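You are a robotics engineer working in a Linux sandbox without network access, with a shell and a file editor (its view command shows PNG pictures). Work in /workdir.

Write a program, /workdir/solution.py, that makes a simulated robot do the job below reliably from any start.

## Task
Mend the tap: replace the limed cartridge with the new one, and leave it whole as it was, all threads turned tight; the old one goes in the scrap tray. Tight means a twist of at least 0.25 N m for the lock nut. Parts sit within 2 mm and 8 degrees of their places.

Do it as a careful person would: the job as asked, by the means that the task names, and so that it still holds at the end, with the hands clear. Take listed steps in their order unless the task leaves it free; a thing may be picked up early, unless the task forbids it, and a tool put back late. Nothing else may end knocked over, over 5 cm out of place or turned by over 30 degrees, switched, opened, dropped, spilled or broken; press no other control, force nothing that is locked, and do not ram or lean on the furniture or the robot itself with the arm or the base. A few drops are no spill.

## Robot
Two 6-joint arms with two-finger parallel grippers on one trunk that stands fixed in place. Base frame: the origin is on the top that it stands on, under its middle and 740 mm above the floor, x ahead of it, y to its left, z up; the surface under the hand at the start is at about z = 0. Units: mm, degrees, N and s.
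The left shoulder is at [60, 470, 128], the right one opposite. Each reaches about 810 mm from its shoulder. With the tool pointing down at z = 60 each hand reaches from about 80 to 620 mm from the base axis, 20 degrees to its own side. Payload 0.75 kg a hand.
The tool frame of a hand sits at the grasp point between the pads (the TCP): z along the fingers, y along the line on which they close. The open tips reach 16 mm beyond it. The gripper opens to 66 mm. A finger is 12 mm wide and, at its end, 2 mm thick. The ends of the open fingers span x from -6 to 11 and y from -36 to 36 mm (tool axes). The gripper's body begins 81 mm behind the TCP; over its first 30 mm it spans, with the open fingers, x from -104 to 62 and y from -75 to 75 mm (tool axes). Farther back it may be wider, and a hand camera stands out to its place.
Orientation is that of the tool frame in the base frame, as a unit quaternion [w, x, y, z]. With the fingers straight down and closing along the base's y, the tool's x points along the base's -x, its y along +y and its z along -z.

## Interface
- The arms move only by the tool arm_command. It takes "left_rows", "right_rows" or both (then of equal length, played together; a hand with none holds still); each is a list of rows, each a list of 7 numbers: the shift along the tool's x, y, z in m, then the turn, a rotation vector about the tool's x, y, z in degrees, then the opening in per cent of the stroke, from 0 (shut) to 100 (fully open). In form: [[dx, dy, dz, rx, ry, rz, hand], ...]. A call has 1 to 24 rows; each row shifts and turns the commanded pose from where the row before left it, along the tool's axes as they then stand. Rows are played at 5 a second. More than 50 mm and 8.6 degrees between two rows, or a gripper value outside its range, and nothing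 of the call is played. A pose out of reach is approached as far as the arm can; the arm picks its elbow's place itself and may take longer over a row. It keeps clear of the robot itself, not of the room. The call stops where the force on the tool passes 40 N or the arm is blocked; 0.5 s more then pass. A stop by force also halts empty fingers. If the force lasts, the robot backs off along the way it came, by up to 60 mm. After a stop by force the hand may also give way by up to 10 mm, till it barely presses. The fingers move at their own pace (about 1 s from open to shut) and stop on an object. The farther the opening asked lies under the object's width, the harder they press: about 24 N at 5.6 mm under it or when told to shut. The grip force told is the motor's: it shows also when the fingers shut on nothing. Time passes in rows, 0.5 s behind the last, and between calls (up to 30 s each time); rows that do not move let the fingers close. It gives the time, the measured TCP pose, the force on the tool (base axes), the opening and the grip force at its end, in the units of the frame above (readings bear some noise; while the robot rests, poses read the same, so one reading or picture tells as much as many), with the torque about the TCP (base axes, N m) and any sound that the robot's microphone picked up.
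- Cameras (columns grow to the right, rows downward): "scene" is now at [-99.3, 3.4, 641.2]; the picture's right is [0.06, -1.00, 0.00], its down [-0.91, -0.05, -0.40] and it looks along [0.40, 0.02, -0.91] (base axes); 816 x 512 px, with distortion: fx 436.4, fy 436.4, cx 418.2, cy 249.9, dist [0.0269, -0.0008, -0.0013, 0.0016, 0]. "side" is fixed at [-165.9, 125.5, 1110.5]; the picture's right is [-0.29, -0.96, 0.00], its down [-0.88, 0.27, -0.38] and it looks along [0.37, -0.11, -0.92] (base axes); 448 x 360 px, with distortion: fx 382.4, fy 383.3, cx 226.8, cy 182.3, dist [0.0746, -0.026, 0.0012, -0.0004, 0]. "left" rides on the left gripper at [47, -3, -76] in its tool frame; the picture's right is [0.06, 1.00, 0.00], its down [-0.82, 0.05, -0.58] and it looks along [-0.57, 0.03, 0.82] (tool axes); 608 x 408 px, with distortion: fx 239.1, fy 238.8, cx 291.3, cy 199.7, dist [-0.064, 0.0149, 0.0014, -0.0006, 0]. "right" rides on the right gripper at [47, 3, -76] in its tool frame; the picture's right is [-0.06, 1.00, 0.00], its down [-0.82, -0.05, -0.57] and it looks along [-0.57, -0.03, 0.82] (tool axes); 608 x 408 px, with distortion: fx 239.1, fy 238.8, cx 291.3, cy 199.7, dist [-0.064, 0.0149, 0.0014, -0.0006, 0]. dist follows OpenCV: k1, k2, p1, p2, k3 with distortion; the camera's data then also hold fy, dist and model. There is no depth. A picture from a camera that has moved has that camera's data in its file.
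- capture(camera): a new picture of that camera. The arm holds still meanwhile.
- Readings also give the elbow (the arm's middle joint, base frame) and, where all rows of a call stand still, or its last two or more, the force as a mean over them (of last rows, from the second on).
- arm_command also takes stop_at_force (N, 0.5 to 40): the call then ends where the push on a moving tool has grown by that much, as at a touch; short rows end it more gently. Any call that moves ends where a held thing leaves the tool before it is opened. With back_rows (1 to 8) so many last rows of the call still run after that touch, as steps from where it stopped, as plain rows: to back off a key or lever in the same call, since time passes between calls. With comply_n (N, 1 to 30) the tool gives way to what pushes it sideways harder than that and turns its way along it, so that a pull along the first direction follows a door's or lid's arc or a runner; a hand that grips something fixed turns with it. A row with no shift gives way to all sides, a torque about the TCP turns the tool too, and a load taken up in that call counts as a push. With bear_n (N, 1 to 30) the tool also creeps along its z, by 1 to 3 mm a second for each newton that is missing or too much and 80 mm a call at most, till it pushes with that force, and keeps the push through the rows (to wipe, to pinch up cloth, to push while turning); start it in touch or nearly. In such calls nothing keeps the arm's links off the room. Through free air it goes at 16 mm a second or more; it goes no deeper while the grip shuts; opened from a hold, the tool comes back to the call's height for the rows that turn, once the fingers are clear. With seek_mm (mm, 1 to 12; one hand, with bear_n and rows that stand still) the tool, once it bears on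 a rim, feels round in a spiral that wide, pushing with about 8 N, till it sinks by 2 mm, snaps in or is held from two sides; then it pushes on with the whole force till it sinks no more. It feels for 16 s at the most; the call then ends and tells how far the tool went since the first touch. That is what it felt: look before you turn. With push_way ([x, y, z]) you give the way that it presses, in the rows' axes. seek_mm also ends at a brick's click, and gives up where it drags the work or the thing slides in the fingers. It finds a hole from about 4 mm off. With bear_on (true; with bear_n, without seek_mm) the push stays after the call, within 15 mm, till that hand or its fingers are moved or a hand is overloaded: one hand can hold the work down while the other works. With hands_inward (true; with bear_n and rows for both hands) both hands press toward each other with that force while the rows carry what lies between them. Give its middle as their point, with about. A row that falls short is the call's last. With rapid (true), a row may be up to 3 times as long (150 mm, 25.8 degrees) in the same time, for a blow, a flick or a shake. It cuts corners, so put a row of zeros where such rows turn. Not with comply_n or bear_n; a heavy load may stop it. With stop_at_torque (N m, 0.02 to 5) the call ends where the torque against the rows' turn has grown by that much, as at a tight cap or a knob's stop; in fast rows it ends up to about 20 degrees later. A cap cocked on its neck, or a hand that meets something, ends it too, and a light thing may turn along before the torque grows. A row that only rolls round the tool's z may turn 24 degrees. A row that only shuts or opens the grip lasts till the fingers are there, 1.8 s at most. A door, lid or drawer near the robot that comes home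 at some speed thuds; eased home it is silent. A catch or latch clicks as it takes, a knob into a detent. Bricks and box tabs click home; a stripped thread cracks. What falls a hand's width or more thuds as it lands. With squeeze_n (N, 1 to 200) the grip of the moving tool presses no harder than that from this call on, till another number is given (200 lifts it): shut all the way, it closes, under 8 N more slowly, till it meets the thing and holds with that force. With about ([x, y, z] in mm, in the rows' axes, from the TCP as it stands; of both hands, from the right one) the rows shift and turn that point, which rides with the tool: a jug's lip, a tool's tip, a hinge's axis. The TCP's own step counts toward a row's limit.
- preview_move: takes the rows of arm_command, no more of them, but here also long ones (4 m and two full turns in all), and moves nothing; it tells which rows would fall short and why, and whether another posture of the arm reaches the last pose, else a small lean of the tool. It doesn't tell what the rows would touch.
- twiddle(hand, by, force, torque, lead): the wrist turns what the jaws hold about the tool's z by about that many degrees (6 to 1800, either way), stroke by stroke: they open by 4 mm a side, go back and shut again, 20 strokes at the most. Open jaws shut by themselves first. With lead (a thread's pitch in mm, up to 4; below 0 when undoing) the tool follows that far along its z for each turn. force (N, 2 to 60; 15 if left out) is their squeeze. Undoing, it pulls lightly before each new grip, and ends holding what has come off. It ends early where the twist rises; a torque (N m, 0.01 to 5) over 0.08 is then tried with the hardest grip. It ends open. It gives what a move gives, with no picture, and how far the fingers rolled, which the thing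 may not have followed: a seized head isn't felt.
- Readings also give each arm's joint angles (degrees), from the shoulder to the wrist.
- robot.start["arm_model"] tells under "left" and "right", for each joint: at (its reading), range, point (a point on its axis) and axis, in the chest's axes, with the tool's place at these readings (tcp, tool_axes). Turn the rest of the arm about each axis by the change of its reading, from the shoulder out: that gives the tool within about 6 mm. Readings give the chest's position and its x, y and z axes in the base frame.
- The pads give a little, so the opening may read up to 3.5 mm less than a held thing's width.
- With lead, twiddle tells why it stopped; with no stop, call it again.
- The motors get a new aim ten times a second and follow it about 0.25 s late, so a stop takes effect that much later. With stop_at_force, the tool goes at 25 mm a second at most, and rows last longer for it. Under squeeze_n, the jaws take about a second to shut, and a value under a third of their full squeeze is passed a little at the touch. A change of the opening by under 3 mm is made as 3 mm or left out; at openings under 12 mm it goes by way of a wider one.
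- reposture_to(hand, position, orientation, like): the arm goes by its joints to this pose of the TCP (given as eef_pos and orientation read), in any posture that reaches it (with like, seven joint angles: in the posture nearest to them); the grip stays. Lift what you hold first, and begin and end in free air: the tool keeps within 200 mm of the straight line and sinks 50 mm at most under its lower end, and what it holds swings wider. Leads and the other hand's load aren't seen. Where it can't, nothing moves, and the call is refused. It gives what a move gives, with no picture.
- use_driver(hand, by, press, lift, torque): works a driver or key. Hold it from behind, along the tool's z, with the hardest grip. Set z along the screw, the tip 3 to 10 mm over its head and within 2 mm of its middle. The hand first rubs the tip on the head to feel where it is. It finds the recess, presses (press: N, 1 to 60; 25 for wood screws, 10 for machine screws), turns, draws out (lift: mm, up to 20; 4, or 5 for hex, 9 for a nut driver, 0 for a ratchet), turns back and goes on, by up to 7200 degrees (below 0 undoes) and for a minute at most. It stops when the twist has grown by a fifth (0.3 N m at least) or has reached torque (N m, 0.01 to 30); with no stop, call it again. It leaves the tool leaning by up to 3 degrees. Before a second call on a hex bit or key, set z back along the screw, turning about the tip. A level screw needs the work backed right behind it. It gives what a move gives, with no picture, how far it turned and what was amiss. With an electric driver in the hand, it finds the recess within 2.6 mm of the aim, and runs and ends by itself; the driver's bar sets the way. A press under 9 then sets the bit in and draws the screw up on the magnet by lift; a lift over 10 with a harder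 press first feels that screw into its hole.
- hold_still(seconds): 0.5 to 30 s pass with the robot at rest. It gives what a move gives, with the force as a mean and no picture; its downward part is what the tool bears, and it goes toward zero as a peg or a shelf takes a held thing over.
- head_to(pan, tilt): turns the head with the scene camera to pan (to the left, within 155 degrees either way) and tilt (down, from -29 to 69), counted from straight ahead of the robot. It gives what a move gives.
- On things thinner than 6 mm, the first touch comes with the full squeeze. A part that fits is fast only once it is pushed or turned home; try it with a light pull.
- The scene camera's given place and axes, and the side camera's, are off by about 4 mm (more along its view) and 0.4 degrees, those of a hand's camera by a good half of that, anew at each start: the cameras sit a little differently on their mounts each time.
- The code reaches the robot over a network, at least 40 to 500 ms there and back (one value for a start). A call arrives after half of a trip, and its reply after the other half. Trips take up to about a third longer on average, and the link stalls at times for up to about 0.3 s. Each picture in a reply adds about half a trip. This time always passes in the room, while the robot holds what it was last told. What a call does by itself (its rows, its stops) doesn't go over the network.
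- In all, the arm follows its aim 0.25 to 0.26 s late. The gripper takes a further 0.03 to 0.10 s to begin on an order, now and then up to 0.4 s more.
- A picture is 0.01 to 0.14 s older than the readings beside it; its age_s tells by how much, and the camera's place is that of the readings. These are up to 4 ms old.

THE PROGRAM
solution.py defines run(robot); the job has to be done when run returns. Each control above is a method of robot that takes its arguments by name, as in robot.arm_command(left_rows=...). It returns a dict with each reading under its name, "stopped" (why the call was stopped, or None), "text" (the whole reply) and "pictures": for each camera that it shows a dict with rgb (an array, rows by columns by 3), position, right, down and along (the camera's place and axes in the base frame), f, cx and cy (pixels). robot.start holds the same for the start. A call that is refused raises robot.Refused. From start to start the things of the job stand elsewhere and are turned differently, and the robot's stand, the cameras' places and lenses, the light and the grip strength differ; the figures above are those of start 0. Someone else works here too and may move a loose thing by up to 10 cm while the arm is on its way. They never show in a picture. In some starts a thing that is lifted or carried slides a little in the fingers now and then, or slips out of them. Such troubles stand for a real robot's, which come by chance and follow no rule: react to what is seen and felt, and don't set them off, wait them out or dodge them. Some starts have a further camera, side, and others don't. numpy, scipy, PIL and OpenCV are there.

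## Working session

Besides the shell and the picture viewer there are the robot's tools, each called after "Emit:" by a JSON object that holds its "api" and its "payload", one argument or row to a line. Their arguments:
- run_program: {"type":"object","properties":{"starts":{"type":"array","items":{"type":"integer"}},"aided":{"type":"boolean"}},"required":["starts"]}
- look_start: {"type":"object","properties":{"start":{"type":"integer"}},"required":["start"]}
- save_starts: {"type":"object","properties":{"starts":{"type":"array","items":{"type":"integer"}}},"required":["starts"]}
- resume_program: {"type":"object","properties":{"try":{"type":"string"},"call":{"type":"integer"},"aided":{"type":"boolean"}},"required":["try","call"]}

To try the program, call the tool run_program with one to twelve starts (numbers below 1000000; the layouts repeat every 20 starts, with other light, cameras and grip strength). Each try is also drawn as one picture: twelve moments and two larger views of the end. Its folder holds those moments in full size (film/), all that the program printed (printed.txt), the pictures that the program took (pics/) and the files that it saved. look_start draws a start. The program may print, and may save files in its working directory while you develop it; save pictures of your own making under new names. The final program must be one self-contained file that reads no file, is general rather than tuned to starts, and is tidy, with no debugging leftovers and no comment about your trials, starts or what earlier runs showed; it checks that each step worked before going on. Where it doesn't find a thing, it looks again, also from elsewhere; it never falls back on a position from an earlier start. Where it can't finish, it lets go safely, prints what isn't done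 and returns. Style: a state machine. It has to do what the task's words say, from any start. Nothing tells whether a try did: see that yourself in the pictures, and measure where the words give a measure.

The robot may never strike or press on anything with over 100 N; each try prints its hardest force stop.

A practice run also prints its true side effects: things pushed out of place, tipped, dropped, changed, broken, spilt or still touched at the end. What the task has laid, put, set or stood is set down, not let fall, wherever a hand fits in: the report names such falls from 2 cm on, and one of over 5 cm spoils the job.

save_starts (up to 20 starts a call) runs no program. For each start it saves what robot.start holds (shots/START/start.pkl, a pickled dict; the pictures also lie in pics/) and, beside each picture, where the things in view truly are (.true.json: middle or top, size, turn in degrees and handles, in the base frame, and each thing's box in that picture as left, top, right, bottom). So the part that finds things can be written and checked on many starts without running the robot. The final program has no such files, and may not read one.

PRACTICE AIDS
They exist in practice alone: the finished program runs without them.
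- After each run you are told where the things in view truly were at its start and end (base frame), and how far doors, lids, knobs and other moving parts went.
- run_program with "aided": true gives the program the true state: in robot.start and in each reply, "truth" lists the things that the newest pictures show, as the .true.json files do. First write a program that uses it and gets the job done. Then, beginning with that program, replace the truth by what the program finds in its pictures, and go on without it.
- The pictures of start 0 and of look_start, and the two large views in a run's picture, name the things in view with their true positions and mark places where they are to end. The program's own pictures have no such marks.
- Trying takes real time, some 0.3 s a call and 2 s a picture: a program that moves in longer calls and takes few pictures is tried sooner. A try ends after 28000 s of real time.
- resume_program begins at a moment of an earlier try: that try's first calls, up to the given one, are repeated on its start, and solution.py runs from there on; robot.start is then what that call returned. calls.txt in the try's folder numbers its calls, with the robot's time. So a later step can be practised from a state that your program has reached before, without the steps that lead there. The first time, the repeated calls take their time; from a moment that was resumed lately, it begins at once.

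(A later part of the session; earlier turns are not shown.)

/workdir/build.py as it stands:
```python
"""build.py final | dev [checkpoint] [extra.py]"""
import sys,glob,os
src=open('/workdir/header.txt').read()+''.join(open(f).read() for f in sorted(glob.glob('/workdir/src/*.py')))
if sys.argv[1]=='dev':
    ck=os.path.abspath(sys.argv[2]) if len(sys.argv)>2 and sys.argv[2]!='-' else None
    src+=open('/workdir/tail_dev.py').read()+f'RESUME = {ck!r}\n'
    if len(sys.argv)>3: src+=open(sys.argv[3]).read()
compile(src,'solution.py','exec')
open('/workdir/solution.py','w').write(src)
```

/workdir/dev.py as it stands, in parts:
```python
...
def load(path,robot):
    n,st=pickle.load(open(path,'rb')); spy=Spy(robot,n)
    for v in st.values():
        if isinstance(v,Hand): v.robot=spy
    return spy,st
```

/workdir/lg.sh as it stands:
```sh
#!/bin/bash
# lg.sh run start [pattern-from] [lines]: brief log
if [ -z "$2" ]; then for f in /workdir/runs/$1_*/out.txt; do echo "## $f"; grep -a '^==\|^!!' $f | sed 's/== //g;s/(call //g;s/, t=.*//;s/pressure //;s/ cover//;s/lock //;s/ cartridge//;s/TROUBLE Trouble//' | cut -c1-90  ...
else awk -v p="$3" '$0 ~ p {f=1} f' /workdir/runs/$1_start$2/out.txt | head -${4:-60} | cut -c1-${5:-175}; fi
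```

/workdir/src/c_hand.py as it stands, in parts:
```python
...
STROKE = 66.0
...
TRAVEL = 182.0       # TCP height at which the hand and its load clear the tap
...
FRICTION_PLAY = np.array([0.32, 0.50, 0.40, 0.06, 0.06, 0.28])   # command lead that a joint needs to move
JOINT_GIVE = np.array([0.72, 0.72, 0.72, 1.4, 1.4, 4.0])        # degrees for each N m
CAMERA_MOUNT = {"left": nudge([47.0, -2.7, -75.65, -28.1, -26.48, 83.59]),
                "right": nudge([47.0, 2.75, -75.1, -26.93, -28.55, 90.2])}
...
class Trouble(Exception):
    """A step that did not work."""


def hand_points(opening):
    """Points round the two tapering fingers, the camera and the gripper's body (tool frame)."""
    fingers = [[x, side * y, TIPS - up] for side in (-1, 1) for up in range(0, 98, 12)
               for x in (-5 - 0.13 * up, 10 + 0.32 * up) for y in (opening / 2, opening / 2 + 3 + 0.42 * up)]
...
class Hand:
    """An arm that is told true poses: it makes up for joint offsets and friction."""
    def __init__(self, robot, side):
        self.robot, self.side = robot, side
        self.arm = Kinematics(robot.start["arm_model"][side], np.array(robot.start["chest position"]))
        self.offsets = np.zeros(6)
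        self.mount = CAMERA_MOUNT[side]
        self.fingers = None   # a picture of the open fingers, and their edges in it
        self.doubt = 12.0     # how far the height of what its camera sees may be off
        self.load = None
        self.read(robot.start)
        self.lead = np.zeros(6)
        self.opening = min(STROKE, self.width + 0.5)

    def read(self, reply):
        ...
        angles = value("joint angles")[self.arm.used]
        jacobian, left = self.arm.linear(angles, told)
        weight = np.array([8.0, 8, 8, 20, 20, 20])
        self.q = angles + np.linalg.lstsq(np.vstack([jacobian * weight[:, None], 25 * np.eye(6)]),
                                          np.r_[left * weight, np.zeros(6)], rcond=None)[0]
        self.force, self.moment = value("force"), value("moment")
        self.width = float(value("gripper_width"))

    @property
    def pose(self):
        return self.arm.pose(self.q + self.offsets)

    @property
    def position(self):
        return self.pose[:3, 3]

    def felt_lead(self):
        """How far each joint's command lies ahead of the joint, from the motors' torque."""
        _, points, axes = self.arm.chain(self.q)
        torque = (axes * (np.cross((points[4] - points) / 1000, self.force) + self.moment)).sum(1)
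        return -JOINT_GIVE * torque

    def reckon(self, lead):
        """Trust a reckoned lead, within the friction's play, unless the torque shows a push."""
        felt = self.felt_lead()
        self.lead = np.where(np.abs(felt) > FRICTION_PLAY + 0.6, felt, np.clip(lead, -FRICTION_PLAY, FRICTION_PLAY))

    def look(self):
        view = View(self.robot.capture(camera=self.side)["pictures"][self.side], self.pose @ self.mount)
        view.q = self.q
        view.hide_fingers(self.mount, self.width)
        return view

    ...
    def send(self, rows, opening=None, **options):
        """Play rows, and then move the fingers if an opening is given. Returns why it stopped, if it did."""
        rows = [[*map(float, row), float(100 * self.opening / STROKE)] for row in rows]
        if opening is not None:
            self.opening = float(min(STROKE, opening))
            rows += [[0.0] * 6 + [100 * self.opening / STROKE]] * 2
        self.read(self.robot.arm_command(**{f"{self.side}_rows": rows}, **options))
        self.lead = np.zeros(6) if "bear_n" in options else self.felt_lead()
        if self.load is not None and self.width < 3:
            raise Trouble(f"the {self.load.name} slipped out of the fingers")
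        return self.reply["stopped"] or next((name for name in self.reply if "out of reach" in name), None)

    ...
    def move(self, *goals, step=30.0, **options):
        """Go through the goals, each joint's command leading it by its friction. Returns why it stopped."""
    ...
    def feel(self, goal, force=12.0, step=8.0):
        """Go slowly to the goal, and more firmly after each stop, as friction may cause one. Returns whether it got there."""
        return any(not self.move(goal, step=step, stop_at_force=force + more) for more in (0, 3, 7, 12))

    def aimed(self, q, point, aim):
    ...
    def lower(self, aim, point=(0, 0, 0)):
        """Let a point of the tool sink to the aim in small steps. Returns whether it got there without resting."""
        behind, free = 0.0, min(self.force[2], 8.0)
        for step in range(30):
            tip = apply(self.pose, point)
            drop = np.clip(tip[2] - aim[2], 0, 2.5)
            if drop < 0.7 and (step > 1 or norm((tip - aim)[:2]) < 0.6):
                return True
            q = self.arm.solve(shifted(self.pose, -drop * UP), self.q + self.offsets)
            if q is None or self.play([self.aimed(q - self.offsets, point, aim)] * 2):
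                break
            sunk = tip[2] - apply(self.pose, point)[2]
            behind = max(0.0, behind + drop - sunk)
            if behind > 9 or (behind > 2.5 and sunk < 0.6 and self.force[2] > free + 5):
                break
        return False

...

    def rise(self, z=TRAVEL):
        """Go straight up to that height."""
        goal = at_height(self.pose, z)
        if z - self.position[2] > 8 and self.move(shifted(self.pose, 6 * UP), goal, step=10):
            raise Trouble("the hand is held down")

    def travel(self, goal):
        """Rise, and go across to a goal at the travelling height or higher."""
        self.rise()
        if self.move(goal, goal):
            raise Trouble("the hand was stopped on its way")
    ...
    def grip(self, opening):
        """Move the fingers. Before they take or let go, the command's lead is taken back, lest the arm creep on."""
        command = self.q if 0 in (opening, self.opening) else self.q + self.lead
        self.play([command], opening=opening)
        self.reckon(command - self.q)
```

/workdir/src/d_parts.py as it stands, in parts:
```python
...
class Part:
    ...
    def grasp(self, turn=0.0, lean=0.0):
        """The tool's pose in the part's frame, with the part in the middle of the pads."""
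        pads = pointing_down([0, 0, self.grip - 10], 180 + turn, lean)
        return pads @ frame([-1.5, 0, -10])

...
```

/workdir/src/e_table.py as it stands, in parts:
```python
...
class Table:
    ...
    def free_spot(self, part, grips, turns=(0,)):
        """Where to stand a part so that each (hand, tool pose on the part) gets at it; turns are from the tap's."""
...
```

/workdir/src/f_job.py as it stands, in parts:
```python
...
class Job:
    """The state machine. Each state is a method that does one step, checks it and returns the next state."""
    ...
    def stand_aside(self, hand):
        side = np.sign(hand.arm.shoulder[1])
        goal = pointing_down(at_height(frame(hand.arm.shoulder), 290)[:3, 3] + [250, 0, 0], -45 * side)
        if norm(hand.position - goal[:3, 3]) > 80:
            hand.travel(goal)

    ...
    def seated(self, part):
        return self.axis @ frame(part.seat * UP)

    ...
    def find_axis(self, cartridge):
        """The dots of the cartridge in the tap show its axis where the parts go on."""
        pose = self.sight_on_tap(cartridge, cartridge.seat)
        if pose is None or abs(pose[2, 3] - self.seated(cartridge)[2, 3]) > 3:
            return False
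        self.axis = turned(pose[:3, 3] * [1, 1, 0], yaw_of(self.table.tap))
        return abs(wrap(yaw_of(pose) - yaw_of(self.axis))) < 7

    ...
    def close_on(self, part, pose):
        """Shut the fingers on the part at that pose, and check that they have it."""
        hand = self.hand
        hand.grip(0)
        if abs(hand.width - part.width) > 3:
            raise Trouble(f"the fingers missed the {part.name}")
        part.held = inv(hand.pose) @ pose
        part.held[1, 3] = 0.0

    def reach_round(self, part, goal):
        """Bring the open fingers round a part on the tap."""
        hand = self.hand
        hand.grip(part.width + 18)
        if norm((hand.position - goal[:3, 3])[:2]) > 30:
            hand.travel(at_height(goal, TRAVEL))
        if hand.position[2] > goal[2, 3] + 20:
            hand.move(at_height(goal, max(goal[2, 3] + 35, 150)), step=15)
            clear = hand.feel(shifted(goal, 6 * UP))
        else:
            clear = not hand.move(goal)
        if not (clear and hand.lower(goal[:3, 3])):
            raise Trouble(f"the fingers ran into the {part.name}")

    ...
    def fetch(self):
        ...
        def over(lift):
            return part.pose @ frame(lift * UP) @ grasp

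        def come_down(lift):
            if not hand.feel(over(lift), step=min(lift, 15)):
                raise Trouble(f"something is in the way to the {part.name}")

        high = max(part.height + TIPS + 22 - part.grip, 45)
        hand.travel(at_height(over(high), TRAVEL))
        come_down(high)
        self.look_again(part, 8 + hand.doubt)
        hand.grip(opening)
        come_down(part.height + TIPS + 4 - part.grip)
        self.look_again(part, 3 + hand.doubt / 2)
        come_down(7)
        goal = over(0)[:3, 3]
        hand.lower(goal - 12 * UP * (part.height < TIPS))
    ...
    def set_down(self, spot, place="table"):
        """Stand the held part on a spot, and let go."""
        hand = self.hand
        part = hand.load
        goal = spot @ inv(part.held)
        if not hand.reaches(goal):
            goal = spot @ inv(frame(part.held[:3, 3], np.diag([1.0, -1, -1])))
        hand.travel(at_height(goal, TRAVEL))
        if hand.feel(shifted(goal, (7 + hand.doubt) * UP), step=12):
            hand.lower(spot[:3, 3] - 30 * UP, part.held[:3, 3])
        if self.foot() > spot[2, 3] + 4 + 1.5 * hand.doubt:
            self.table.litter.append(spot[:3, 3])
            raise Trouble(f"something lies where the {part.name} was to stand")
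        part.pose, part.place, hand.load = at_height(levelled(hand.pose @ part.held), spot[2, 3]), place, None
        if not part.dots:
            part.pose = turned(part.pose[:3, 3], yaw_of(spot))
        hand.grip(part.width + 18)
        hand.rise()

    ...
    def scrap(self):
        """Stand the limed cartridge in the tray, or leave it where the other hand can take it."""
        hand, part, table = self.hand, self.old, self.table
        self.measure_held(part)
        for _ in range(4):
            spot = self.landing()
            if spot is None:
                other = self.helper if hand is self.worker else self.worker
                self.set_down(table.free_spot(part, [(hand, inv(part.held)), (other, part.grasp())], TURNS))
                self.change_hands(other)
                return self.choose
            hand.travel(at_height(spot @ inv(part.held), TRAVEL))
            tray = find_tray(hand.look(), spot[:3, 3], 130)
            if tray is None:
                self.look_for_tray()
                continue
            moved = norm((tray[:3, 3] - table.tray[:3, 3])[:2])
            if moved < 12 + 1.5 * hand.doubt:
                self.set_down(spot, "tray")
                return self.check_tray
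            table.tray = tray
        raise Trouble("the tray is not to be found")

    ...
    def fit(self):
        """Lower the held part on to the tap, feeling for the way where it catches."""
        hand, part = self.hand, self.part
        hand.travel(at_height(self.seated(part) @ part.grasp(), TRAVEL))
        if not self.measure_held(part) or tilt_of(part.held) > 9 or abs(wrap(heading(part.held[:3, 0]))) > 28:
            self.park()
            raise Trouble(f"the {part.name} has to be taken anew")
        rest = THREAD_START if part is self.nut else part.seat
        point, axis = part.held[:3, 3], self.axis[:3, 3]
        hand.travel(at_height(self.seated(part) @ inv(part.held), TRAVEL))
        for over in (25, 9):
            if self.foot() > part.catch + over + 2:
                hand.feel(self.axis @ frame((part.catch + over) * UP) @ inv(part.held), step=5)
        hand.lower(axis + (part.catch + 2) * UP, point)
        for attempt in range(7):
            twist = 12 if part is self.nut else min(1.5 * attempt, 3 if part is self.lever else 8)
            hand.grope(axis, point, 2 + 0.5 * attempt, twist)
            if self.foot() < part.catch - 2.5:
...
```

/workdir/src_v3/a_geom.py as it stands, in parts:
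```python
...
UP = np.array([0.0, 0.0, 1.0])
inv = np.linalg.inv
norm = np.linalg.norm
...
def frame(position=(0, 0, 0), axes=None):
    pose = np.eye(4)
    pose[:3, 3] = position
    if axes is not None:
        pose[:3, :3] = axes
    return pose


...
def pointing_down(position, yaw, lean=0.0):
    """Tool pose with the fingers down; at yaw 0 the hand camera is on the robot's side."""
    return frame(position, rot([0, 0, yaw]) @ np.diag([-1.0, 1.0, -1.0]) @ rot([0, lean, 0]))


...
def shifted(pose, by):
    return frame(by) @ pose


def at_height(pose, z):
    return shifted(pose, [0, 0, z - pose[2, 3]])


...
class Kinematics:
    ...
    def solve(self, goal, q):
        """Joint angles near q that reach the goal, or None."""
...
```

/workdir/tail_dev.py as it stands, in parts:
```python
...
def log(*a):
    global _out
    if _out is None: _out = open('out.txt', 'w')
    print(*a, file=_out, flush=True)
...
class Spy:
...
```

```bash
cd /workdir && cp -r src src_v4 && cat > ed1.py <<'EOF'
import re
def sub(path, old, new, count=1):
    s = open(path).read()
    assert s.count(old) >= 1, (path, old)
    assert count != 1 or s.count(old) == 1, (path, old, s.count(old))
    open(path, 'w').write(s.replace(old, new))
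H, J, P, T = 'src/c_hand.py', 'src/f_job.py', 'src/d_parts.py', 'src/e_table.py'
EOF
cat > e2.py <<'EOF'
from ed1 import *
sub(H, '''JOINT_GIVE = np.array([0.72, 0.72, 0.72, 1.4, 1.4, 4.0])        # degrees for each N m
''', '''JOINT_GIVE = np.array([0.72, 0.72, 0.72, 1.4, 1.4, 4.0])         # degrees of lead for each N m that friction shows
PUSH_SHARE = np.array([0.26, 0.26, 0.26, 1.0, 1.0, 1.0])         # a push on the tool takes this share of that lead
''')
sub(H, '''        return -JOINT_GIVE * torque
''', '''        lead = JOINT_GIVE * np.abs(torque)
        return -np.sign(torque) * np.maximum(np.minimum(lead, FRICTION_PLAY), PUSH_SHARE * lead)
''')
sub(H, '''        self.lead = np.where(np.abs(felt) > FRICTION_PLAY + 0.6, felt, np.clip(lead, -FRICTION_PLAY, FRICTION_PLAY))
''', '''        pushed = np.abs(felt) > FRICTION_PLAY + 0.6 * PUSH_SHARE
        self.lead = np.where(pushed, felt, np.clip(lead, -FRICTION_PLAY, FRICTION_PLAY))
''')
sub(H, '''    """A step that did not work."""
''', '''    """A step that did not work."""


class Slip(Trouble):
    """A part got away from the fingers."""
''')
sub(H, '''        self.load = None
        self.read(robot.start)''', '''        self.load = None      # the part that it holds,
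        self.clasp = 0.0      # and the opening that it took it with
        self.read(robot.start)''')
sub(H, '''    def felt_lead(self):''', '''    @property
    def cruise(self):
        """The height at which the hand and its load clear the tap."""
        return TRAVEL if self.load is None else max(TRAVEL, 114 + self.load.held[2, 3])

    def correct_height(self, by):
        """Take the hand to be that much higher than was thought."""
        self.offsets = self.arm.solve(shifted(self.pose, by * UP), self.q + self.offsets) - self.q

    def felt_lead(self):''')
sub(H, '''        if self.load is not None and self.width < 3:
            raise Trouble(f"the {self.load.name} slipped out of the fingers")''', '''        if self.load is not None and self.width < 0.75 * self.clasp:
            raise Slip(f"the {self.load.name} slipped")''')
sub(H, '''        """Go slowly to the goal, and more firmly after each stop, as friction may cause one. Returns whether it got there."""
        return any(not self.move(goal, step=step, stop_at_force=force + more) for more in (0, 3, 7, 12))
''', '''        """Go slowly to the goal, more firmly after a stop, which friction may cause. Returns whether it got there."""
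        for more in (0, 3, 7, 12):
            before = self.position
            stopped = self.move(goal, step=step, stop_at_force=force + more)
            if not stopped or (more > 3 and norm(self.position - before) < 2):
                break
        return abs(self.position[2] - goal[2, 3]) < (4 if stopped else 9)
''')
sub(H, '''        behind, free = 0.0, min(self.force[2], 8.0)''', '''        behind, free = 0.0, np.clip(abs(self.force[2]), 2.0, 8.0)''')
sub(H, '''            if behind > 9 or (''', '''            if behind > 13 or (''')
sub(H, '''    def rise(self, z=TRAVEL):
        """Go straight up to that height."""
        goal = at_height(self.pose, z)
        if z - self.position[2] > 8 and self.move(shifted(self.pose, 6 * UP), goal, step=10):
            raise Trouble("the hand is held down")

    def travel(self, goal):
        """Rise, and go across to a goal at the travelling height or higher."""
        self.rise()
        if self.move(goal, goal):''', '''    def rise(self, z=None):
        """Go straight up to that height, or else to the one for travelling."""
        goal = at_height(self.pose, z or self.cruise)
        if goal[2, 3] - self.position[2] > 8 and self.move(shifted(self.pose, 6 * UP), goal, step=10):
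            raise Trouble("the hand is held down")

    def travel(self, goal):
        """Rise, and go across to the goal, or to above it if it is too low to travel to."""
        self.rise()
        goal = at_height(goal, max(goal[2, 3], self.cruise))
        if self.move(goal, goal):''')
s = open(J).read()
s = s.replace('hand.travel(at_height(goal, TRAVEL))', 'hand.travel(goal)')
s = s.replace('hand.travel(at_height(over(high), TRAVEL))', 'hand.travel(over(high))')
s = s.replace('hand.travel(at_height(spot @ inv(part.held), TRAVEL))', 'hand.travel(spot @ inv(part.held))')
s = s.replace('hand.travel(at_height(self.seated(part) @ part.grasp(), TRAVEL))', 'hand.travel(self.seated(part) @ part.grasp())')
s = s.replace('hand.travel(at_height(self.seated(part) @ inv(part.held), TRAVEL))', 'hand.travel(self.seated(part) @ inv(part.held))')
open(J, 'w').write(s)
sub(J, '''        if pose is None or abs(pose[2, 3] - self.seated(cartridge)[2, 3]) > 3:
            return False
''', '''        known = cartridge.place == "tap"
        if pose is None or abs(pose[2, 3] - cartridge.seat) > (7 if known else 3):
            return False
        if known:
            self.worker.correct_height(0.8 * (cartridge.seat - pose[2, 3]))
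''')
sub(J, '''        """The dots of the cartridge in the tap show its axis where the parts go on."""''', '''        """The dots of the cartridge in the tap show the axis, and the hand's true height. Returns whether it is home."""''')
sub(J, '''        part.held[1, 3] = 0.0
''', '''        part.held[1, 3], hand.clasp = 0.0, hand.width
''')
sub(J, '''            hand.lower(spot[:3, 3] - 30 * UP, part.held[:3, 3])''', '''            hand.lower(spot[:3, 3] - (12 + 1.5 * hand.doubt) * UP, part.held[:3, 3])''')
EOF
python3 e2.py && grep -n 'TRAVEL' src/f_job.py
cat > x_drop.py <<'EOF'
# drop experiments: one scripted release per layout, then pictures
class Done(BaseException): pass
def shots(job):
    h = job.worker
    h.grip(0); log('DROPPED width', h.width, h.robot.n)
    h.look(); h.grip(STROKE); h.rise(200)
    for yaw in (180, 90):
        g = job.table.tap @ pointing_down(200 * UP, yaw); h.travel(g); h.look()
    raise Done
def release(job):
    h = job.hand; h.load = None
    h.send([[0]*6], opening=h.width + 4)
    shots(job)
def run(robot):
    global JOB
    import sys, types
    if __name__ not in sys.modules or not hasattr(sys.modules[__name__], 'Job'):
        m = types.ModuleType(__name__); m.__dict__.update(globals()); sys.modules[__name__] = m
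    JOB = job = Job(Spy(robot))
    k = int(abs(robot.start['left_eef_pos'][0]) * 10) 
    lev = [t for t in robot.start['truth'] if t['name'] == 'dome cover'][0]['centre']
    name, mode, lift = PLAN[min(PLAN, key=lambda p: norm(np.subtract(p, lev[:2])))]
    log('PLAN', name, mode, lift)
    rise = Hand.rise
    def hooked(h, z=None):
        part = h.load
        if part is not None and part.name.startswith(name):
            if mode == 'over':
                h.move(shifted(job.axis @ frame((part.catch + lift) * UP) @ inv(part.held), [1.2, -1.0, 0]), step=5); release(job)
            if mode == 'table':
                Hand.rise = rise; spot = job.table.free_spot(part, [(h, inv(part.held))]); g = spot @ inv(part.held)
                h.travel(g); h.move(shifted(g, lift * UP), step=15); release(job)
        return rise(h, z)
    Hand.rise = hooked
    feel = Hand.feel
    def felt(h, goal, force=12.0, step=8.0):
        part = h.load
        if part is not None and part.name.startswith(name) and mode == 'pull' and force == 16:
            feel(h, shifted(h.pose, (lift + 2) * UP), force, step); release(job)
        return feel(h, goal, force, step)
    Hand.feel = felt
    try: job.run()
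    except Done: pass
EOF
cat > mkplan.py <<'EOF'
import json,glob,sys
def tap(s):
    t=json.load(open(glob.glob(f'shots/{s}/pics/*scene.true.json')[0]))
    t=t if isinstance(t,list) else t.get('things',t)
    return tuple([x for x in t if x['name']=='dome cover'][0]['centre'][:2])
if __name__=='__main__':
    plan=eval(sys.argv[1]); print('PLAN =',{tap(s):v for s,v in plan.items()})
EOF
python3 mkplan.py "{1:('lever','pull',20),2:('lever','over',20),3:('dome','pull',22),4:('dome','over',22),5:('lock','pull',22),6:('lock','over',25),7:('press','pull',22),8:('press','over',20),9:('limed','over',22),11:('limed','table',22),12:('limed','table',30),13:('lever','over',8)}" | tee plan.txt; cat x_drop.py plan.txt > x_tmp.py; python3 build.py dev - x_tmp.py
```

```text
295:            q = hand.joints_leaning(pointing_down([*place[:2], TRAVEL], yaw + turn) @ frame([back, 0, 0]))
PLAN = {(238.0, 120.0): ('limed', 'table', 30), (388.0, 70.0): ('lever', 'over', 20), (338.0, 120.0): ('lever', 'over', 8), (338.0, 20.0): ('limed', 'table', 22), (238.0, 170.0): ('limed', 'over', 22), (188.0, 70.0): ('press', 'over', 20), (288.0, 120.0): ('press', 'pull', 22)}
```

```bash
cd /workdir && cat > mkplan.py <<'EOF'
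import pickle,sys
def key(s):
    st=pickle.load(open(f'shots/{s}/start.pkl','rb'))
    return tuple(st['left_eef_pos'][:2])+tuple(st['right_eef_pos'][:2])
if __name__=='__main__':
    plan=eval(sys.argv[1]); d={key(s):v for s,v in plan.items()}; assert len(d)==len(plan); print('PLAN =',d)
EOF
python3 - <<'EOF'
s=open('/workdir/x_drop.py').read()
s=s.replace("""    k = int(abs(robot.start['left_eef_pos'][0]) * 10) 
    lev = [t for t in robot.start['truth'] if t['name'] == 'dome cover'][0]['centre']
""","    lev = [*robot.start['left_eef_pos'][:2], *robot.start['right_eef_pos'][:2]]\n").replace("lev[:2]","lev")
open('/workdir/x_drop.py','w').write(s)
EOF
python3 mkplan.py "{1:('lever','pull',20),2:('lever','over',20),3:('dome','pull',22),4:('dome','over',22),5:('lock','pull',22),6:('lock','over',25),7:('press','pull',22),8:('press','over',20),9:('limed','over',22),11:('limed','table',22),12:('limed','table',30),13:('lever','over',8)}" > plan.txt; cut -c1-200 plan.txt; cat x_drop.py plan.txt > x_tmp.py; python3 build.py dev - x_tmp.py
```

```text
PLAN = {(388.1, 434.3, 300.1, -470.1): ('lever', 'pull', 20), (303.8, 182.0, 282.3, -57.2): ('lever', 'over', 20), (320.3, 269.5, 300.5, -470.2): ('dome', 'pull', 22), (312.0, 168.4, 267.4, -106.9): (
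```

Emit:
{"api": "run_program", "payload": {
  "starts": [1,2,3,4,5,6,7,8,9,11,12,13],
  "aided": true
}}

```text
start 1: the program ran to its end; ended at 51 s after 33 calls; force stops 0; side effects: none; picture: runs/046_start1/film.png
truly, at the start (base frame, mm): cartridge middle [276.0, 255.0, 40.0], turned -128.0 degrees; dome cover middle [238.0, 120.0, 95.0], turned -90.0 degrees; tap lever middle [204.0, 120.0, 132.0], turned -90.0 degrees; scrap tray top [247.0, -105.0, 4.0], turned -116.0 degrees; toilet roll middle [418.0, -500.0, 49.0], turned -11.0 degrees; leaflet middle [469.0, 132.0, 133.0], turned -85.0 degrees; airer arm middle [498.0, -220.0, 6.0], turned 6.0 degrees
truly, at the end (base frame, mm): cartridge middle [276.0, 255.0, 40.0], turned -128.0 degrees; dome cover middle [238.0, 120.0, 95.0], turned -90.0 degrees; tap lever middle [204.0, 120.0, 132.0], turned -90.0 degrees; scrap tray top [247.0, -105.0, 4.0], turned -116.0 degrees; leaflet middle [469.0, 132.0, 133.0], turned -85.0 degrees; scrap tray middle [247.0, -105.0, 15.0], turned -116.0 degrees; toilet roll middle [418.0, -500.0, 49.0], turned -11.0 degrees; airer arm middle [498.0, -220.0, 6.0], turned 6.0 degrees

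start 2: the program ran to its end; ended at 71 s after 38 calls; force stops 0; side effects: none; picture: runs/046_start2/film.png
truly, at the start (base frame, mm): cartridge middle [270.0, 116.0, 40.0], turned -53.0 degrees; dome cover middle [388.0, 70.0, 95.0], turned -90.0 degrees; tap lever middle [354.0, 70.0, 132.0], turned -90.0 degrees; scrap tray top [255.0, -80.0, 4.0], turned -121.0 degrees; scrap tray middle [255.0, -80.0, 15.0], turned -121.0 degrees; leaflet middle [635.0, 14.0, 133.0], turned -91.0 degrees
truly, at the end (base frame, mm): cartridge middle [270.0, 116.0, 40.0], turned -53.0 degrees; dome cover middle [389.0, 70.0, 95.0], turned -90.0 degrees; tap lever middle [294.0, -2.0, 12.0], turned 57.0 degrees; lock nut middle [388.0, 70.0, 93.0], turned -90.0 degrees; limed cartridge middle [388.0, 70.0, 93.0], turned -90.0 degrees; scrap tray top [248.0, -95.0, 4.0], turned -124.0 degrees; leaflet middle [635.0, 14.0, 133.0], turned -91.0 degrees; scrap tray middle [248.0, -95.0, 15.0], turned -124.0 degrees; toilet roll middle [568.0, -550.0, 49.0], turned -11.0 degrees

start 3: the program ran to its end; ended at 84 s after 55 calls; force stops 0; side effects: none; picture: runs/046_start3/film.png
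truly, at the start (base frame, mm): cartridge middle [199.0, 155.0, 40.0], turned 49.0 degrees; dome cover middle [338.0, 120.0, 95.0], turned -90.0 degrees; tap lever middle [304.0, 120.0, 132.0], turned -90.0 degrees; scrap tray top [249.0, -147.0, 4.0], turned -61.0 degrees; toilet roll middle [518.0, -500.0, 49.0], turned -11.0 degrees; leaflet middle [564.0, 68.0, 133.0], turned -98.0 degrees
truly, at the end (base frame, mm): cartridge middle [199.0, 155.0, 40.0], turned 49.0 degrees; dome cover middle [339.0, 119.0, 95.0], turned -90.0 degrees; tap lever middle [329.0, 264.0, 17.0], turned -90.0 degrees; limed cartridge middle [338.0, 120.0, 93.0], turned -90.0 degrees; scrap tray top [249.0, -147.0, 4.0], turned -61.0 degrees; leaflet middle [564.0, 68.0, 133.0], turned -98.0 degrees; scrap tray middle [249.0, -147.0, 15.0], turned -61.0 degrees; toilet roll middle [518.0, -500.0, 49.0], turned -11.0 degrees
The lever is on the table.

start 4: the program ran to its end; ended at 94 s after 57 calls; force stops 0; side effects: none; picture: runs/046_start4/film.png
truly, at the start (base frame, mm): cartridge middle [414.0, 127.0, 40.0], turned 58.0 degrees; dome cover middle [338.0, 20.0, 95.0], turned -90.0 degrees; tap lever middle [304.0, 20.0, 132.0], turned -90.0 degrees; scrap tray top [236.0, -158.0, 4.0], turned -121.0 degrees; scrap tray middle [236.0, -158.0, 15.0], turned -121.0 degrees; leaflet middle [606.0, 2.0, 133.0], turned -101.0 degrees
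truly, at the end (base frame, mm): cartridge middle [414.0, 127.0, 40.0], turned 58.0 degrees; dome cover middle [338.0, 20.0, 95.0], turned -90.0 degrees; tap lever middle [242.0, 164.0, 17.0], turned -90.0 degrees; limed cartridge middle [338.0, 20.0, 93.0], turned -90.0 degrees; scrap tray top [236.0, -158.0, 4.0], turned -121.0 degrees; scrap tray middle [236.0, -158.0, 15.0], turned -121.0 degrees; leaflet middle [606.0, 2.0, 133.0], turned -101.0 degrees; toilet roll middle [518.0, -600.0, 49.0], turned -11.0 degrees; airer arm middle [598.0, -320.0, 6.0], turned 6.0 degrees
The lever is on the table.

start 5: the program ran to its end; ended at 214 s after 118 calls; force stops 0; side effects: none; picture: runs/046_start5/film.png
truly, at the start (base frame, mm): cartridge middle [145.0, 218.0, 40.0], turned 123.0 degrees; dome cover middle [238.0, 170.0, 95.0], turned -90.0 degrees; tap lever middle [204.0, 170.0, 132.0], turned -90.0 degrees; scrap tray top [151.0, -110.0, 4.0], turned -93.0 degrees; toilet roll middle [418.0, -450.0, 49.0], turned -11.0 degrees; leaflet middle [468.0, 186.0, 133.0], turned -97.0 degrees
truly, at the end (base frame, mm): cartridge middle [145.0, 218.0, 40.0], turned 123.0 degrees; pressure ring middle [238.0, 169.0, 100.0], turned -90.0 degrees; dome cover middle [227.0, 38.0, 19.0], turned -89.0 degrees; tap lever middle [281.0, 302.0, 17.0], turned -91.0 degrees; lock nut middle [235.0, 170.0, 103.0], turned -35.0 degrees; limed cartridge middle [238.0, 170.0, 93.0], turned -90.0 degrees; scrap tray top [151.0, -110.0, 4.0], turned -93.0 degrees; leaflet middle [468.0, 186.0, 133.0], turned -97.0 degrees; toilet roll middle [418.0, -450.0, 49.0], turned -11.0 degrees; scrap tray middle [151.0, -110.0, 15.0], turned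 -93.0 degrees
The lever is on the table.
The dome cover is on the table.

start 6: the program ran to its end; ended at 229 s after 115 calls; force stops 0; side effects: none; picture: runs/046_start6/film.png
truly, at the start (base frame, mm): cartridge middle [94.0, 196.0, 40.0], turned -95.0 degrees; dome cover middle [188.0, 70.0, 95.0], turned -90.0 degrees; tap lever middle [154.0, 70.0, 132.0], turned -90.0 degrees; scrap tray top [91.0, -208.0, 4.0], turned -79.0 degrees; toilet roll middle [368.0, -550.0, 49.0], turned -11.0 degrees; leaflet middle [424.0, -1.0, 133.0], turned -81.0 degrees; airer arm middle [448.0, -270.0, 6.0], turned 6.0 degrees
truly, at the end (base frame, mm): cartridge middle [94.0, 196.0, 40.0], turned -95.0 degrees; pressure ring middle [188.0, 70.0, 100.0], turned -88.0 degrees; dome cover middle [319.0, 322.0, 19.0], turned -91.0 degrees; tap lever middle [215.0, 249.0, 17.0], turned -90.0 degrees; lock nut middle [189.0, 67.0, 103.0], turned -34.0 degrees; limed cartridge middle [188.0, 70.0, 93.0], turned -89.0 degrees; scrap tray top [91.0, -208.0, 4.0], turned -79.0 degrees; leaflet middle [424.0, -1.0, 133.0], turned -81.0 degrees; toilet roll middle [368.0, -550.0, 49.0], turned -11.0 degrees; scrap tray middle [91.0, -208.0, 15.0], turned -79.0 degrees; airer arm middle [448.0, -270.0, 6.0], turned 6.0 degrees
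The lever is on the table.
The dome cover is on the table.

start 7: the program ran to its end; ended at 251 s after 136 calls; force stops 0; side effects: none; picture: runs/046_start7/film.png
truly, at the start (base frame, mm): cartridge middle [195.0, 272.0, 40.0], turned -146.0 degrees; dome cover middle [288.0, 120.0, 95.0], turned -90.0 degrees; tap lever middle [254.0, 120.0, 132.0], turned -90.0 degrees; scrap tray top [219.0, -97.0, 4.0], turned -109.0 degrees; toilet roll middle [468.0, -500.0, 49.0], turned -11.0 degrees; leaflet middle [523.0, 124.0, 133.0], turned -98.0 degrees
truly, at the end (base frame, mm): cartridge middle [195.0, 272.0, 40.0], turned -146.0 degrees; pressure ring middle [287.0, 120.0, 100.0], turned -90.0 degrees; dome cover middle [335.0, 372.0, 19.0], turned -90.0 degrees; tap lever middle [340.0, 263.0, 17.0], turned -89.0 degrees; lock nut middle [96.0, 189.0, 15.0], turned -33.0 degrees; limed cartridge middle [288.0, 120.0, 93.0], turned -90.0 degrees; scrap tray top [219.0, -97.0, 4.0], turned -109.0 degrees; leaflet middle [523.0, 124.0, 133.0], turned -98.0 degrees; scrap tray middle [219.0, -97.0, 15.0], turned -109.0 degrees; toilet roll middle [468.0, -500.0, 49.0], turned -11.0 degrees
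The lever is on the table.
The dome cover is on the table.
The lock nut is on the table.

start 8: the program ran to its end; ended at 266 s after 140 calls; force stops 0; side effects: none; picture: runs/046_start8/film.png
truly, at the start (base frame, mm): cartridge middle [293.0, 163.0, 40.0], turned 29.0 degrees; dome cover middle [188.0, 70.0, 95.0], turned -90.0 degrees; tap lever middle [154.0, 70.0, 132.0], turned -90.0 degrees; scrap tray top [21.0, -180.0, 4.0], turned -129.0 degrees; leaflet middle [443.0, 102.0, 133.0], turned -90.0 degrees; airer arm middle [448.0, -270.0, 6.0], turned 6.0 degrees; scrap tray middle [21.0, -180.0, 15.0], turned -129.0 degrees
truly, at the end (base frame, mm): cartridge middle [293.0, 163.0, 40.0], turned 29.0 degrees; pressure ring middle [189.0, 67.0, 115.0], turned -93.0 degrees; dome cover middle [253.0, 271.0, 19.0], turned -90.0 degrees; tap lever middle [122.0, 212.0, 17.0], turned -89.0 degrees; lock nut middle [200.0, -75.0, 15.0], turned -36.0 degrees; limed cartridge middle [188.0, 70.0, 93.0], turned -90.0 degrees; scrap tray top [21.0, -180.0, 4.0], turned -129.0 degrees; toilet roll middle [368.0, -550.0, 49.0], turned -11.0 degrees; leaflet middle [443.0, 102.0, 133.0], turned -90.0 degrees; scrap tray middle [21.0, -180.0, 15.0], turned -129.0 degrees; airer arm middle [448.0, -270.0, 6.0], turned 6.0 degrees
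The lever is on the table.
The dome cover is on the table.
The lock nut is on the table.

start 9: the program ran to its end; ended at 307 s after 156 calls; force stops 0; side effects: none; picture: runs/046_start9/film.png
truly, at the start (base frame, mm): cartridge middle [340.0, 116.0, 40.0], turned 75.0 degrees; dome cover middle [238.0, 170.0, 95.0], turned -90.0 degrees; tap lever middle [204.0, 170.0, 132.0], turned -90.0 degrees; scrap tray top [231.0, -19.0, 4.0], turned -109.0 degrees; toilet roll middle [418.0, -450.0, 49.0], turned -11.0 degrees; leaflet middle [529.0, 116.0, 133.0], turned -87.0 degrees
truly, at the end (base frame, mm): cartridge middle [340.0, 116.0, 40.0], turned 75.0 degrees; pressure ring middle [323.0, 387.0, 5.0], turned -90.0 degrees; dome cover middle [384.0, 219.0, 19.0], turned -90.0 degrees; tap lever middle [293.0, 315.0, 17.0], turned -91.0 degrees; lock nut middle [72.0, 205.0, 15.0], turned -34.0 degrees; limed cartridge middle [230.0, 166.0, 119.0], turned -97.0 degrees; scrap tray top [231.0, -19.0, 4.0], turned -109.0 degrees; scrap tray middle [231.0, -19.0, 15.0], turned -109.0 degrees; toilet roll middle [418.0, -450.0, 49.0], turned -11.0 degrees; leaflet middle [529.0, 116.0, 133.0], turned -87.0 degrees
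The lever is on the table.
The dome cover is on the table.
The lock nut is on the table.
The pressure ring is on the table.

start 11: the program ran to its end; ended at 296 s after 159 calls; force stops 0; side effects: none; picture: runs/046_start11/film.png
truly, at the start (base frame, mm): cartridge middle [344.0, 105.0, 40.0], turned -157.0 degrees; dome cover middle [338.0, 20.0, 95.0], turned -90.0 degrees; tap lever middle [304.0, 20.0, 132.0], turned -90.0 degrees; scrap tray top [277.0, -183.0, 4.0], turned -122.0 degrees; scrap tray middle [277.0, -183.0, 15.0], turned -122.0 degrees; leaflet middle [545.0, 4.0, 133.0], turned -72.0 degrees
truly, at the end (base frame, mm): cartridge middle [344.0, 105.0, 40.0], turned -157.0 degrees; pressure ring middle [160.0, 72.0, 5.0], turned -91.0 degrees; dome cover middle [240.0, 239.0, 19.0], turned -90.0 degrees; tap lever middle [158.0, 159.0, 17.0], turned -90.0 degrees; lock nut middle [316.0, 295.0, 15.0], turned -52.0 degrees; limed cartridge middle [237.0, 105.0, 40.0], turned -90.0 degrees; scrap tray top [277.0, -183.0, 4.0], turned -122.0 degrees; leaflet middle [545.0, 4.0, 133.0], turned -72.0 degrees; scrap tray middle [277.0, -183.0, 15.0], turned -122.0 degrees; toilet roll middle [518.0, -600.0, 49.0], turned -11.0 degrees; airer arm middle [598.0, -320.0, 6.0], turned 6.0 degrees
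The lever is on the table.
The dome cover is on the table.
The lock nut is on the table.
Setback: something lies where the pressure ring was to stand.
The pressure ring is on the table.

start 12: the program ran to its end; ended at 277 s after 158 calls; force stops 0; side effects: none; picture: runs/046_start12/film.png
truly, at the start (base frame, mm): cartridge middle [82.0, 215.0, 40.0], turned 89.0 degrees; dome cover middle [238.0, 120.0, 95.0], turned -90.0 degrees; tap lever middle [204.0, 120.0, 132.0], turned -90.0 degrees; scrap tray top [168.0, -110.0, 4.0], turned -97.0 degrees; toilet roll middle [418.0, -500.0, 49.0], turned -11.0 degrees; leaflet middle [507.0, 131.0, 133.0], turned -102.0 degrees; airer arm middle [498.0, -220.0, 6.0], turned 6.0 degrees
truly, at the end (base frame, mm): cartridge middle [82.0, 215.0, 40.0], turned 89.0 degrees; pressure ring middle [377.0, 242.0, 5.0], turned -92.0 degrees; dome cover middle [349.0, 371.0, 19.0], turned -90.0 degrees; tap lever middle [284.0, 248.0, 17.0], turned -92.0 degrees; lock nut middle [181.0, 241.0, 15.0], turned -35.0 degrees; limed cartridge middle [347.0, 215.0, 17.0], turned 118.0 degrees; scrap tray top [168.0, -110.0, 4.0], turned -97.0 degrees; leaflet middle [507.0, 131.0, 133.0], turned -102.0 degrees; toilet roll middle [418.0, -500.0, 49.0], turned -11.0 degrees; scrap tray middle [168.0, -110.0, 15.0], turned -97.0 degrees; airer arm middle [498.0, -220.0, 6.0], turned 6.0 degrees
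Setback: the lever slipped.
The lever is on the table.
The dome cover is on the table.
The lock nut is on the table.
The pressure ring is on the table.

start 13: the program ran to its end; ended at 57 s after 34 calls; force stops 0; side effects: none; picture: runs/046_start13/film.png
truly, at the start (base frame, mm): cartridge middle [221.0, 274.0, 40.0], turned -34.0 degrees; dome cover middle [338.0, 120.0, 95.0], turned -90.0 degrees; tap lever middle [304.0, 120.0, 132.0], turned -90.0 degrees; scrap tray top [172.0, -59.0, 4.0], turned -84.0 degrees; toilet roll middle [518.0, -500.0, 49.0], turned -11.0 degrees; leaflet middle [551.0, 73.0, 133.0], turned -93.0 degrees
truly, at the end (base frame, mm): cartridge middle [221.0, 274.0, 40.0], turned -34.0 degrees; dome cover middle [339.0, 120.0, 95.0], turned -90.0 degrees; tap lever middle [313.0, 114.0, 105.0], turned -92.0 degrees; lock nut middle [338.0, 120.0, 93.0], turned -90.0 degrees; limed cartridge middle [338.0, 120.0, 93.0], turned -90.0 degrees; scrap tray top [172.0, -59.0, 4.0], turned -84.0 degrees; leaflet middle [551.0, 73.0, 133.0], turned -93.0 degrees; scrap tray middle [172.0, -59.0, 15.0], turned -84.0 degrees; toilet roll middle [518.0, -500.0, 49.0], turned -11.0 degrees
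```

```bash
cd /workdir && grep -a DROPPED runs/046_*/out.txt | sed 's/runs.046_//;s/.out.txt//' | tr '\n' ';'; echo; ./lg.sh 046 12 '== park lever' 14 150 | sed 's/  */ /g;s/{.*//'; ./lg.sh 046 11 '== park press' 16 150 | sed 's/  */ /g;s/{.*//'
python3 - <<'EOF'
import cv2,glob,numpy as np
ims=[]
for s in (2,13,5,6,8,9,12,3):
    f=sorted(glob.glob(f'/workdir/runs/046_start{s}/snap_*.png'))[-2]
    im=cv2.imread(f); im=(255*(im/255)**.75).astype(np.uint8); cv2.putText(im,str(s),(5,25),0,1,(0,255,255),2); ims.append(cv2.resize(im,(456,306),interpolation=cv2.INTER_AREA))
cv2.imwrite('/workdir/v/m.png',np.vstack([np.hstack(ims[i:i+4]) for i in (0,4)]))
EOF
```

```text
start1:DROPPED width 0.0 25;start11:DROPPED width 7.8 151;start12:DROPPED width 0.0 150;start13:DROPPED width 0.0 26;start2:DROPPED width 0.0 30;start3:DROPPED width 40.7 47;start4:DROPPED width 0.0 49;start5:DROPPED width 46.6 110;start6:DROPPED width 8.0 107;start7:DROPPED width 8.2 128;start8:DROPPED width 0.0 132;start9:DROPPED width 0.0 148;
== park lever (call 25, t=32)
 [26] LOOK tap lever=[-31.7 3.6 178. ]/-90.0
 sight_dots lever: [2.9 -0.1 19.5][0.1 0.] y-178.9
 [27] l7 [70.8 143.4 183.8][0.1 -1.] y-178.4 F=[ 3 -3 0] Mz=0.07 w=42.9 
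 [28] l13 sforce=12 [75.6 141.2 41.][1.1 -0.9] y-178.6 F=[0 0 0] Mz=-0.01 w=0.0 STOP row 13 (left hand): the held thing left the tool; the c 
!! TROUBLE Slip the lever slipped
== recover lever (call 28, t=41)
 [29] l1 opening=14 [75.2 141.2 41.][1. -0.9] y-178.5 F=[-2 1 0] Mz=0.04 w=14.1 
 [30] l15 [74.4 141.7 179.7][0.7 -1.] y-178.4 F=[ 1 -1 -3] Mz=0.04 w=14.1 
== pull dome cover (call 30, t=46)
 [31] l1 opening=71 [74.5 141.8 181.9][0.7 -0.9] y-178.4 F=[ 0 -1 -1] Mz=0.05 w=65.9 
 [32] l7 [-1.8 -1.2 181.7][0.6 0.5] y180.0 F=[-3 5 -2] Mz=-0.07 w=65.9 
 [33] l3 [-0.8 -0.7 150.][0.3 0.1] y-179.6 F=[ 0 -1 2] Mz=0.05 w=65.9 
 [34] l5 sforce=12 [-1.4 -0.8 113.5][-0.1 -0.1] y-179.7 F=[-1 -1 2] Mz=0.07 w=65.9 
== park pressure ring (call 121, t=220)
 [122] LOOK pressure ring=[ 6.6 8.5 172. ]/-92.0
 sight_round pressure ring: [4.9 0.1 17.4][0.1 -0.] y180.0 (0.58, 0.8, True)
 [123] l15 [-194.2 205.8 185.1][0.7 -0.6] y-179.3 F=[ 2 -3 0] Mz=-0.02 w=33.8 
 [124] l14 sforce=12 [-194.8 204.4 28.2][-0.1 0.1] y-179.7 F=[ 0 -1 2] Mz=0.0 w=33.8 
 [125] l2 [-194.7 204.2 28.][-0. 0.1] y-179.7 F=[-3 0 15] Mz=0.16 w=33.8 
 [126] l2 [-194.8 204.3 27.8][-0. 0.] y-179.7 F=[-3 0 19] Mz=0.07 w=33.8 
!! TROUBLE Trouble something lies where the pressure ring was to stand
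== recover pressure ring (call 126, t=232)
 [127] l16 [-194.3 206.2 180.9][0.1 0.1] y-179.3 F=[ 0 -1 -4] Mz=0.02 w=33.8 
== park pressure ring (call 127, t=236)
 [128] LOOK pressure ring=[-188.4 228.5 147. ]/-92.0
 sight_round pressure ring: [4.6 0.1 17.7][0.6 -0.] y180.0 (0.62, 0.81, True)
 [129] l8 [-182.6 37.1 181.6][0.5 0.6] y-179.3 F=[-1 6 -2] Mz=-0.04 w=33.8 
 [130] l13 sforce=12 [-180.2 34.7 28.4][0.8 -0.2] y-179.2 F=[ 0 -2 1] Mz=-0.02 w=33.8 
 [131] l2 [-181.8 36.6 25.7][0.4 0.3] y-179.0 F=[ 0 -1 2] Mz=-0.03 w=33.8 
```

View /workdir/v/m.png

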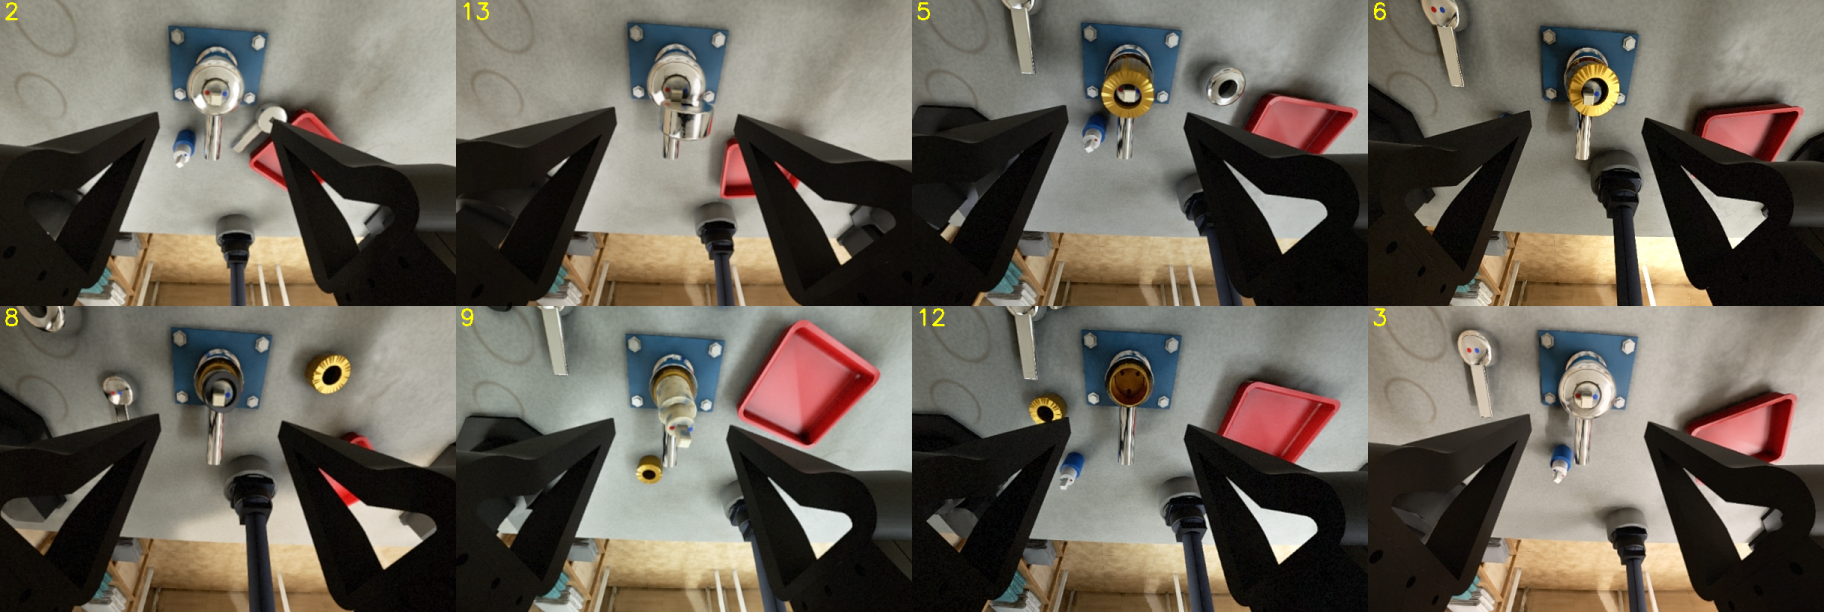

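```bash
cd /workdir && ./lg.sh 046 11 '\\[130\\]' 9 150 | sed 's/  */ /g;s/{.*//'; grep -a 'calibrate' runs/046_start11/out.txt | tail -1; grep -a 'calibrate' runs/044_start11/out.txt | tail -1; ./lg.sh 044 11 '== park press' 10 150 | sed 's/  */ /g;s/{.*//'; ls runs/046_start11/film; python3 - <<'EOF'
import cv2,numpy as np
a=cv2.imread('/workdir/runs/046_start11/snap_128.png'); b=cv2.imread('/workdir/shots/11/pics/000_scene.png')
b=cv2.resize(b,(650,408)); cv2.imwrite('/workdir/v/m.png',np.hstack([a,b]))
EOF
```

```text
 [130] l13 sforce=12 [-180.2 34.7 28.4][0.8 -0.2] y-179.2 F=[ 0 -2 1] Mz=-0.02 w=33.8 
 [131] l2 [-181.8 36.6 25.7][0.4 0.3] y-179.0 F=[ 0 -1 2] Mz=-0.03 w=33.8 
 [132] l2 [-181.8 37. 23.7][0.4 0.4] y-179.0 F=[ 0 -2 2] Mz=0.01 w=33.8 
 [133] l2 [-181.9 37.2 21.3][0.4 0.3] y-179.0 F=[ 0 -1 2] Mz=-0.01 w=33.8 
 [134] l2 [-181.7 36.9 20.3][0.3 0.3] y-178.9 F=[1 2 8] Mz=0.0 w=33.8 
 [135] l2 [-181.8 36.3 20.2][0.4 0.1] y-178.9 F=[-1 0 12] Mz=0.0 w=33.8 
 [136] l1 opening=52 [-181.7 36.9 20.2][0.3 0.3] y-178.9 F=[0 2 0] Mz=-0.01 w=51.8 
 [137] l17 [-181.7 37.3 178.][0.3 0.4] y-179.1 F=[ 0 0 -4] Mz=0.03 w=51.8 
== pull limed cartridge (call 137, t=256)
      calibrate [334.4 10.6 0.][0. 0.] y0.5 off=[ 1.34  4.42 -7.87 -2.23  5.89  1.99] mount=[ 0.9   0.96  2.22  0.4   0.73 -0.04] res=0.667
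      calibrate [329.6 19.9 0.][0. 0.] y0.4 off=[ 1.02  0.64 -1.15 -2.01  2.62  1.49] mount=[ 1.36  0.45  2.06 -0.02  0.48 -0.09] res=0.282
== park pressure ring (call 127, t=228)
 [128] LOOK pressure ring=[ 8.9 1.8 173. ]/-90.0
 sight_round pressure ring: [2.2 0.2 17.9][-0.1 -0.1] y-180.0 (0.57, 0.84, True)
 [129] l14 [-189.9 193.9 182.8][0.6 -0.3] y-179.4 F=[ 3 -4 2] Mz=-0.07 w=33.8 
 [130] l13 sforce=12 [-190.9 193.4 28.][0.1 0.1] y-179.8 F=[0 0 2] Mz=-0.02 w=33.2 
 [131] l2 [-190.7 192.5 24.8][0. 0.2] y-179.8 F=[-1 -1 2] Mz=-0.03 w=33.2 
 [132] l2 [-191.1 193.4 22.9][0. 0.1] y-179.8 F=[-1 -1 2] Mz=0.02 w=33.2 
 [133] l2 [-190.7 192.5 19.9][0. 0.1] y-179.8 F=[0 0 3] Mz=0.03 w=33.2 
 [134] l2 [-190.6 192.2 18.9][0. 0.] y-179.8 F=[-1 0 10] Mz=-0.01 w=33.2 
 [135] l2 [-190.5 192.1 18.6][0.1 -0.3] y-179.9 F=[ 0 0 15] Mz=-0.01 w=32.9 
00_0s.png
01_19s.png
02_37s.png
03_61s.png
04_81s.png
05_99s.png
06_120s.png
07_142s.png
08_176s.png
09_220s.png
10_260s.png
11_296s.png
```

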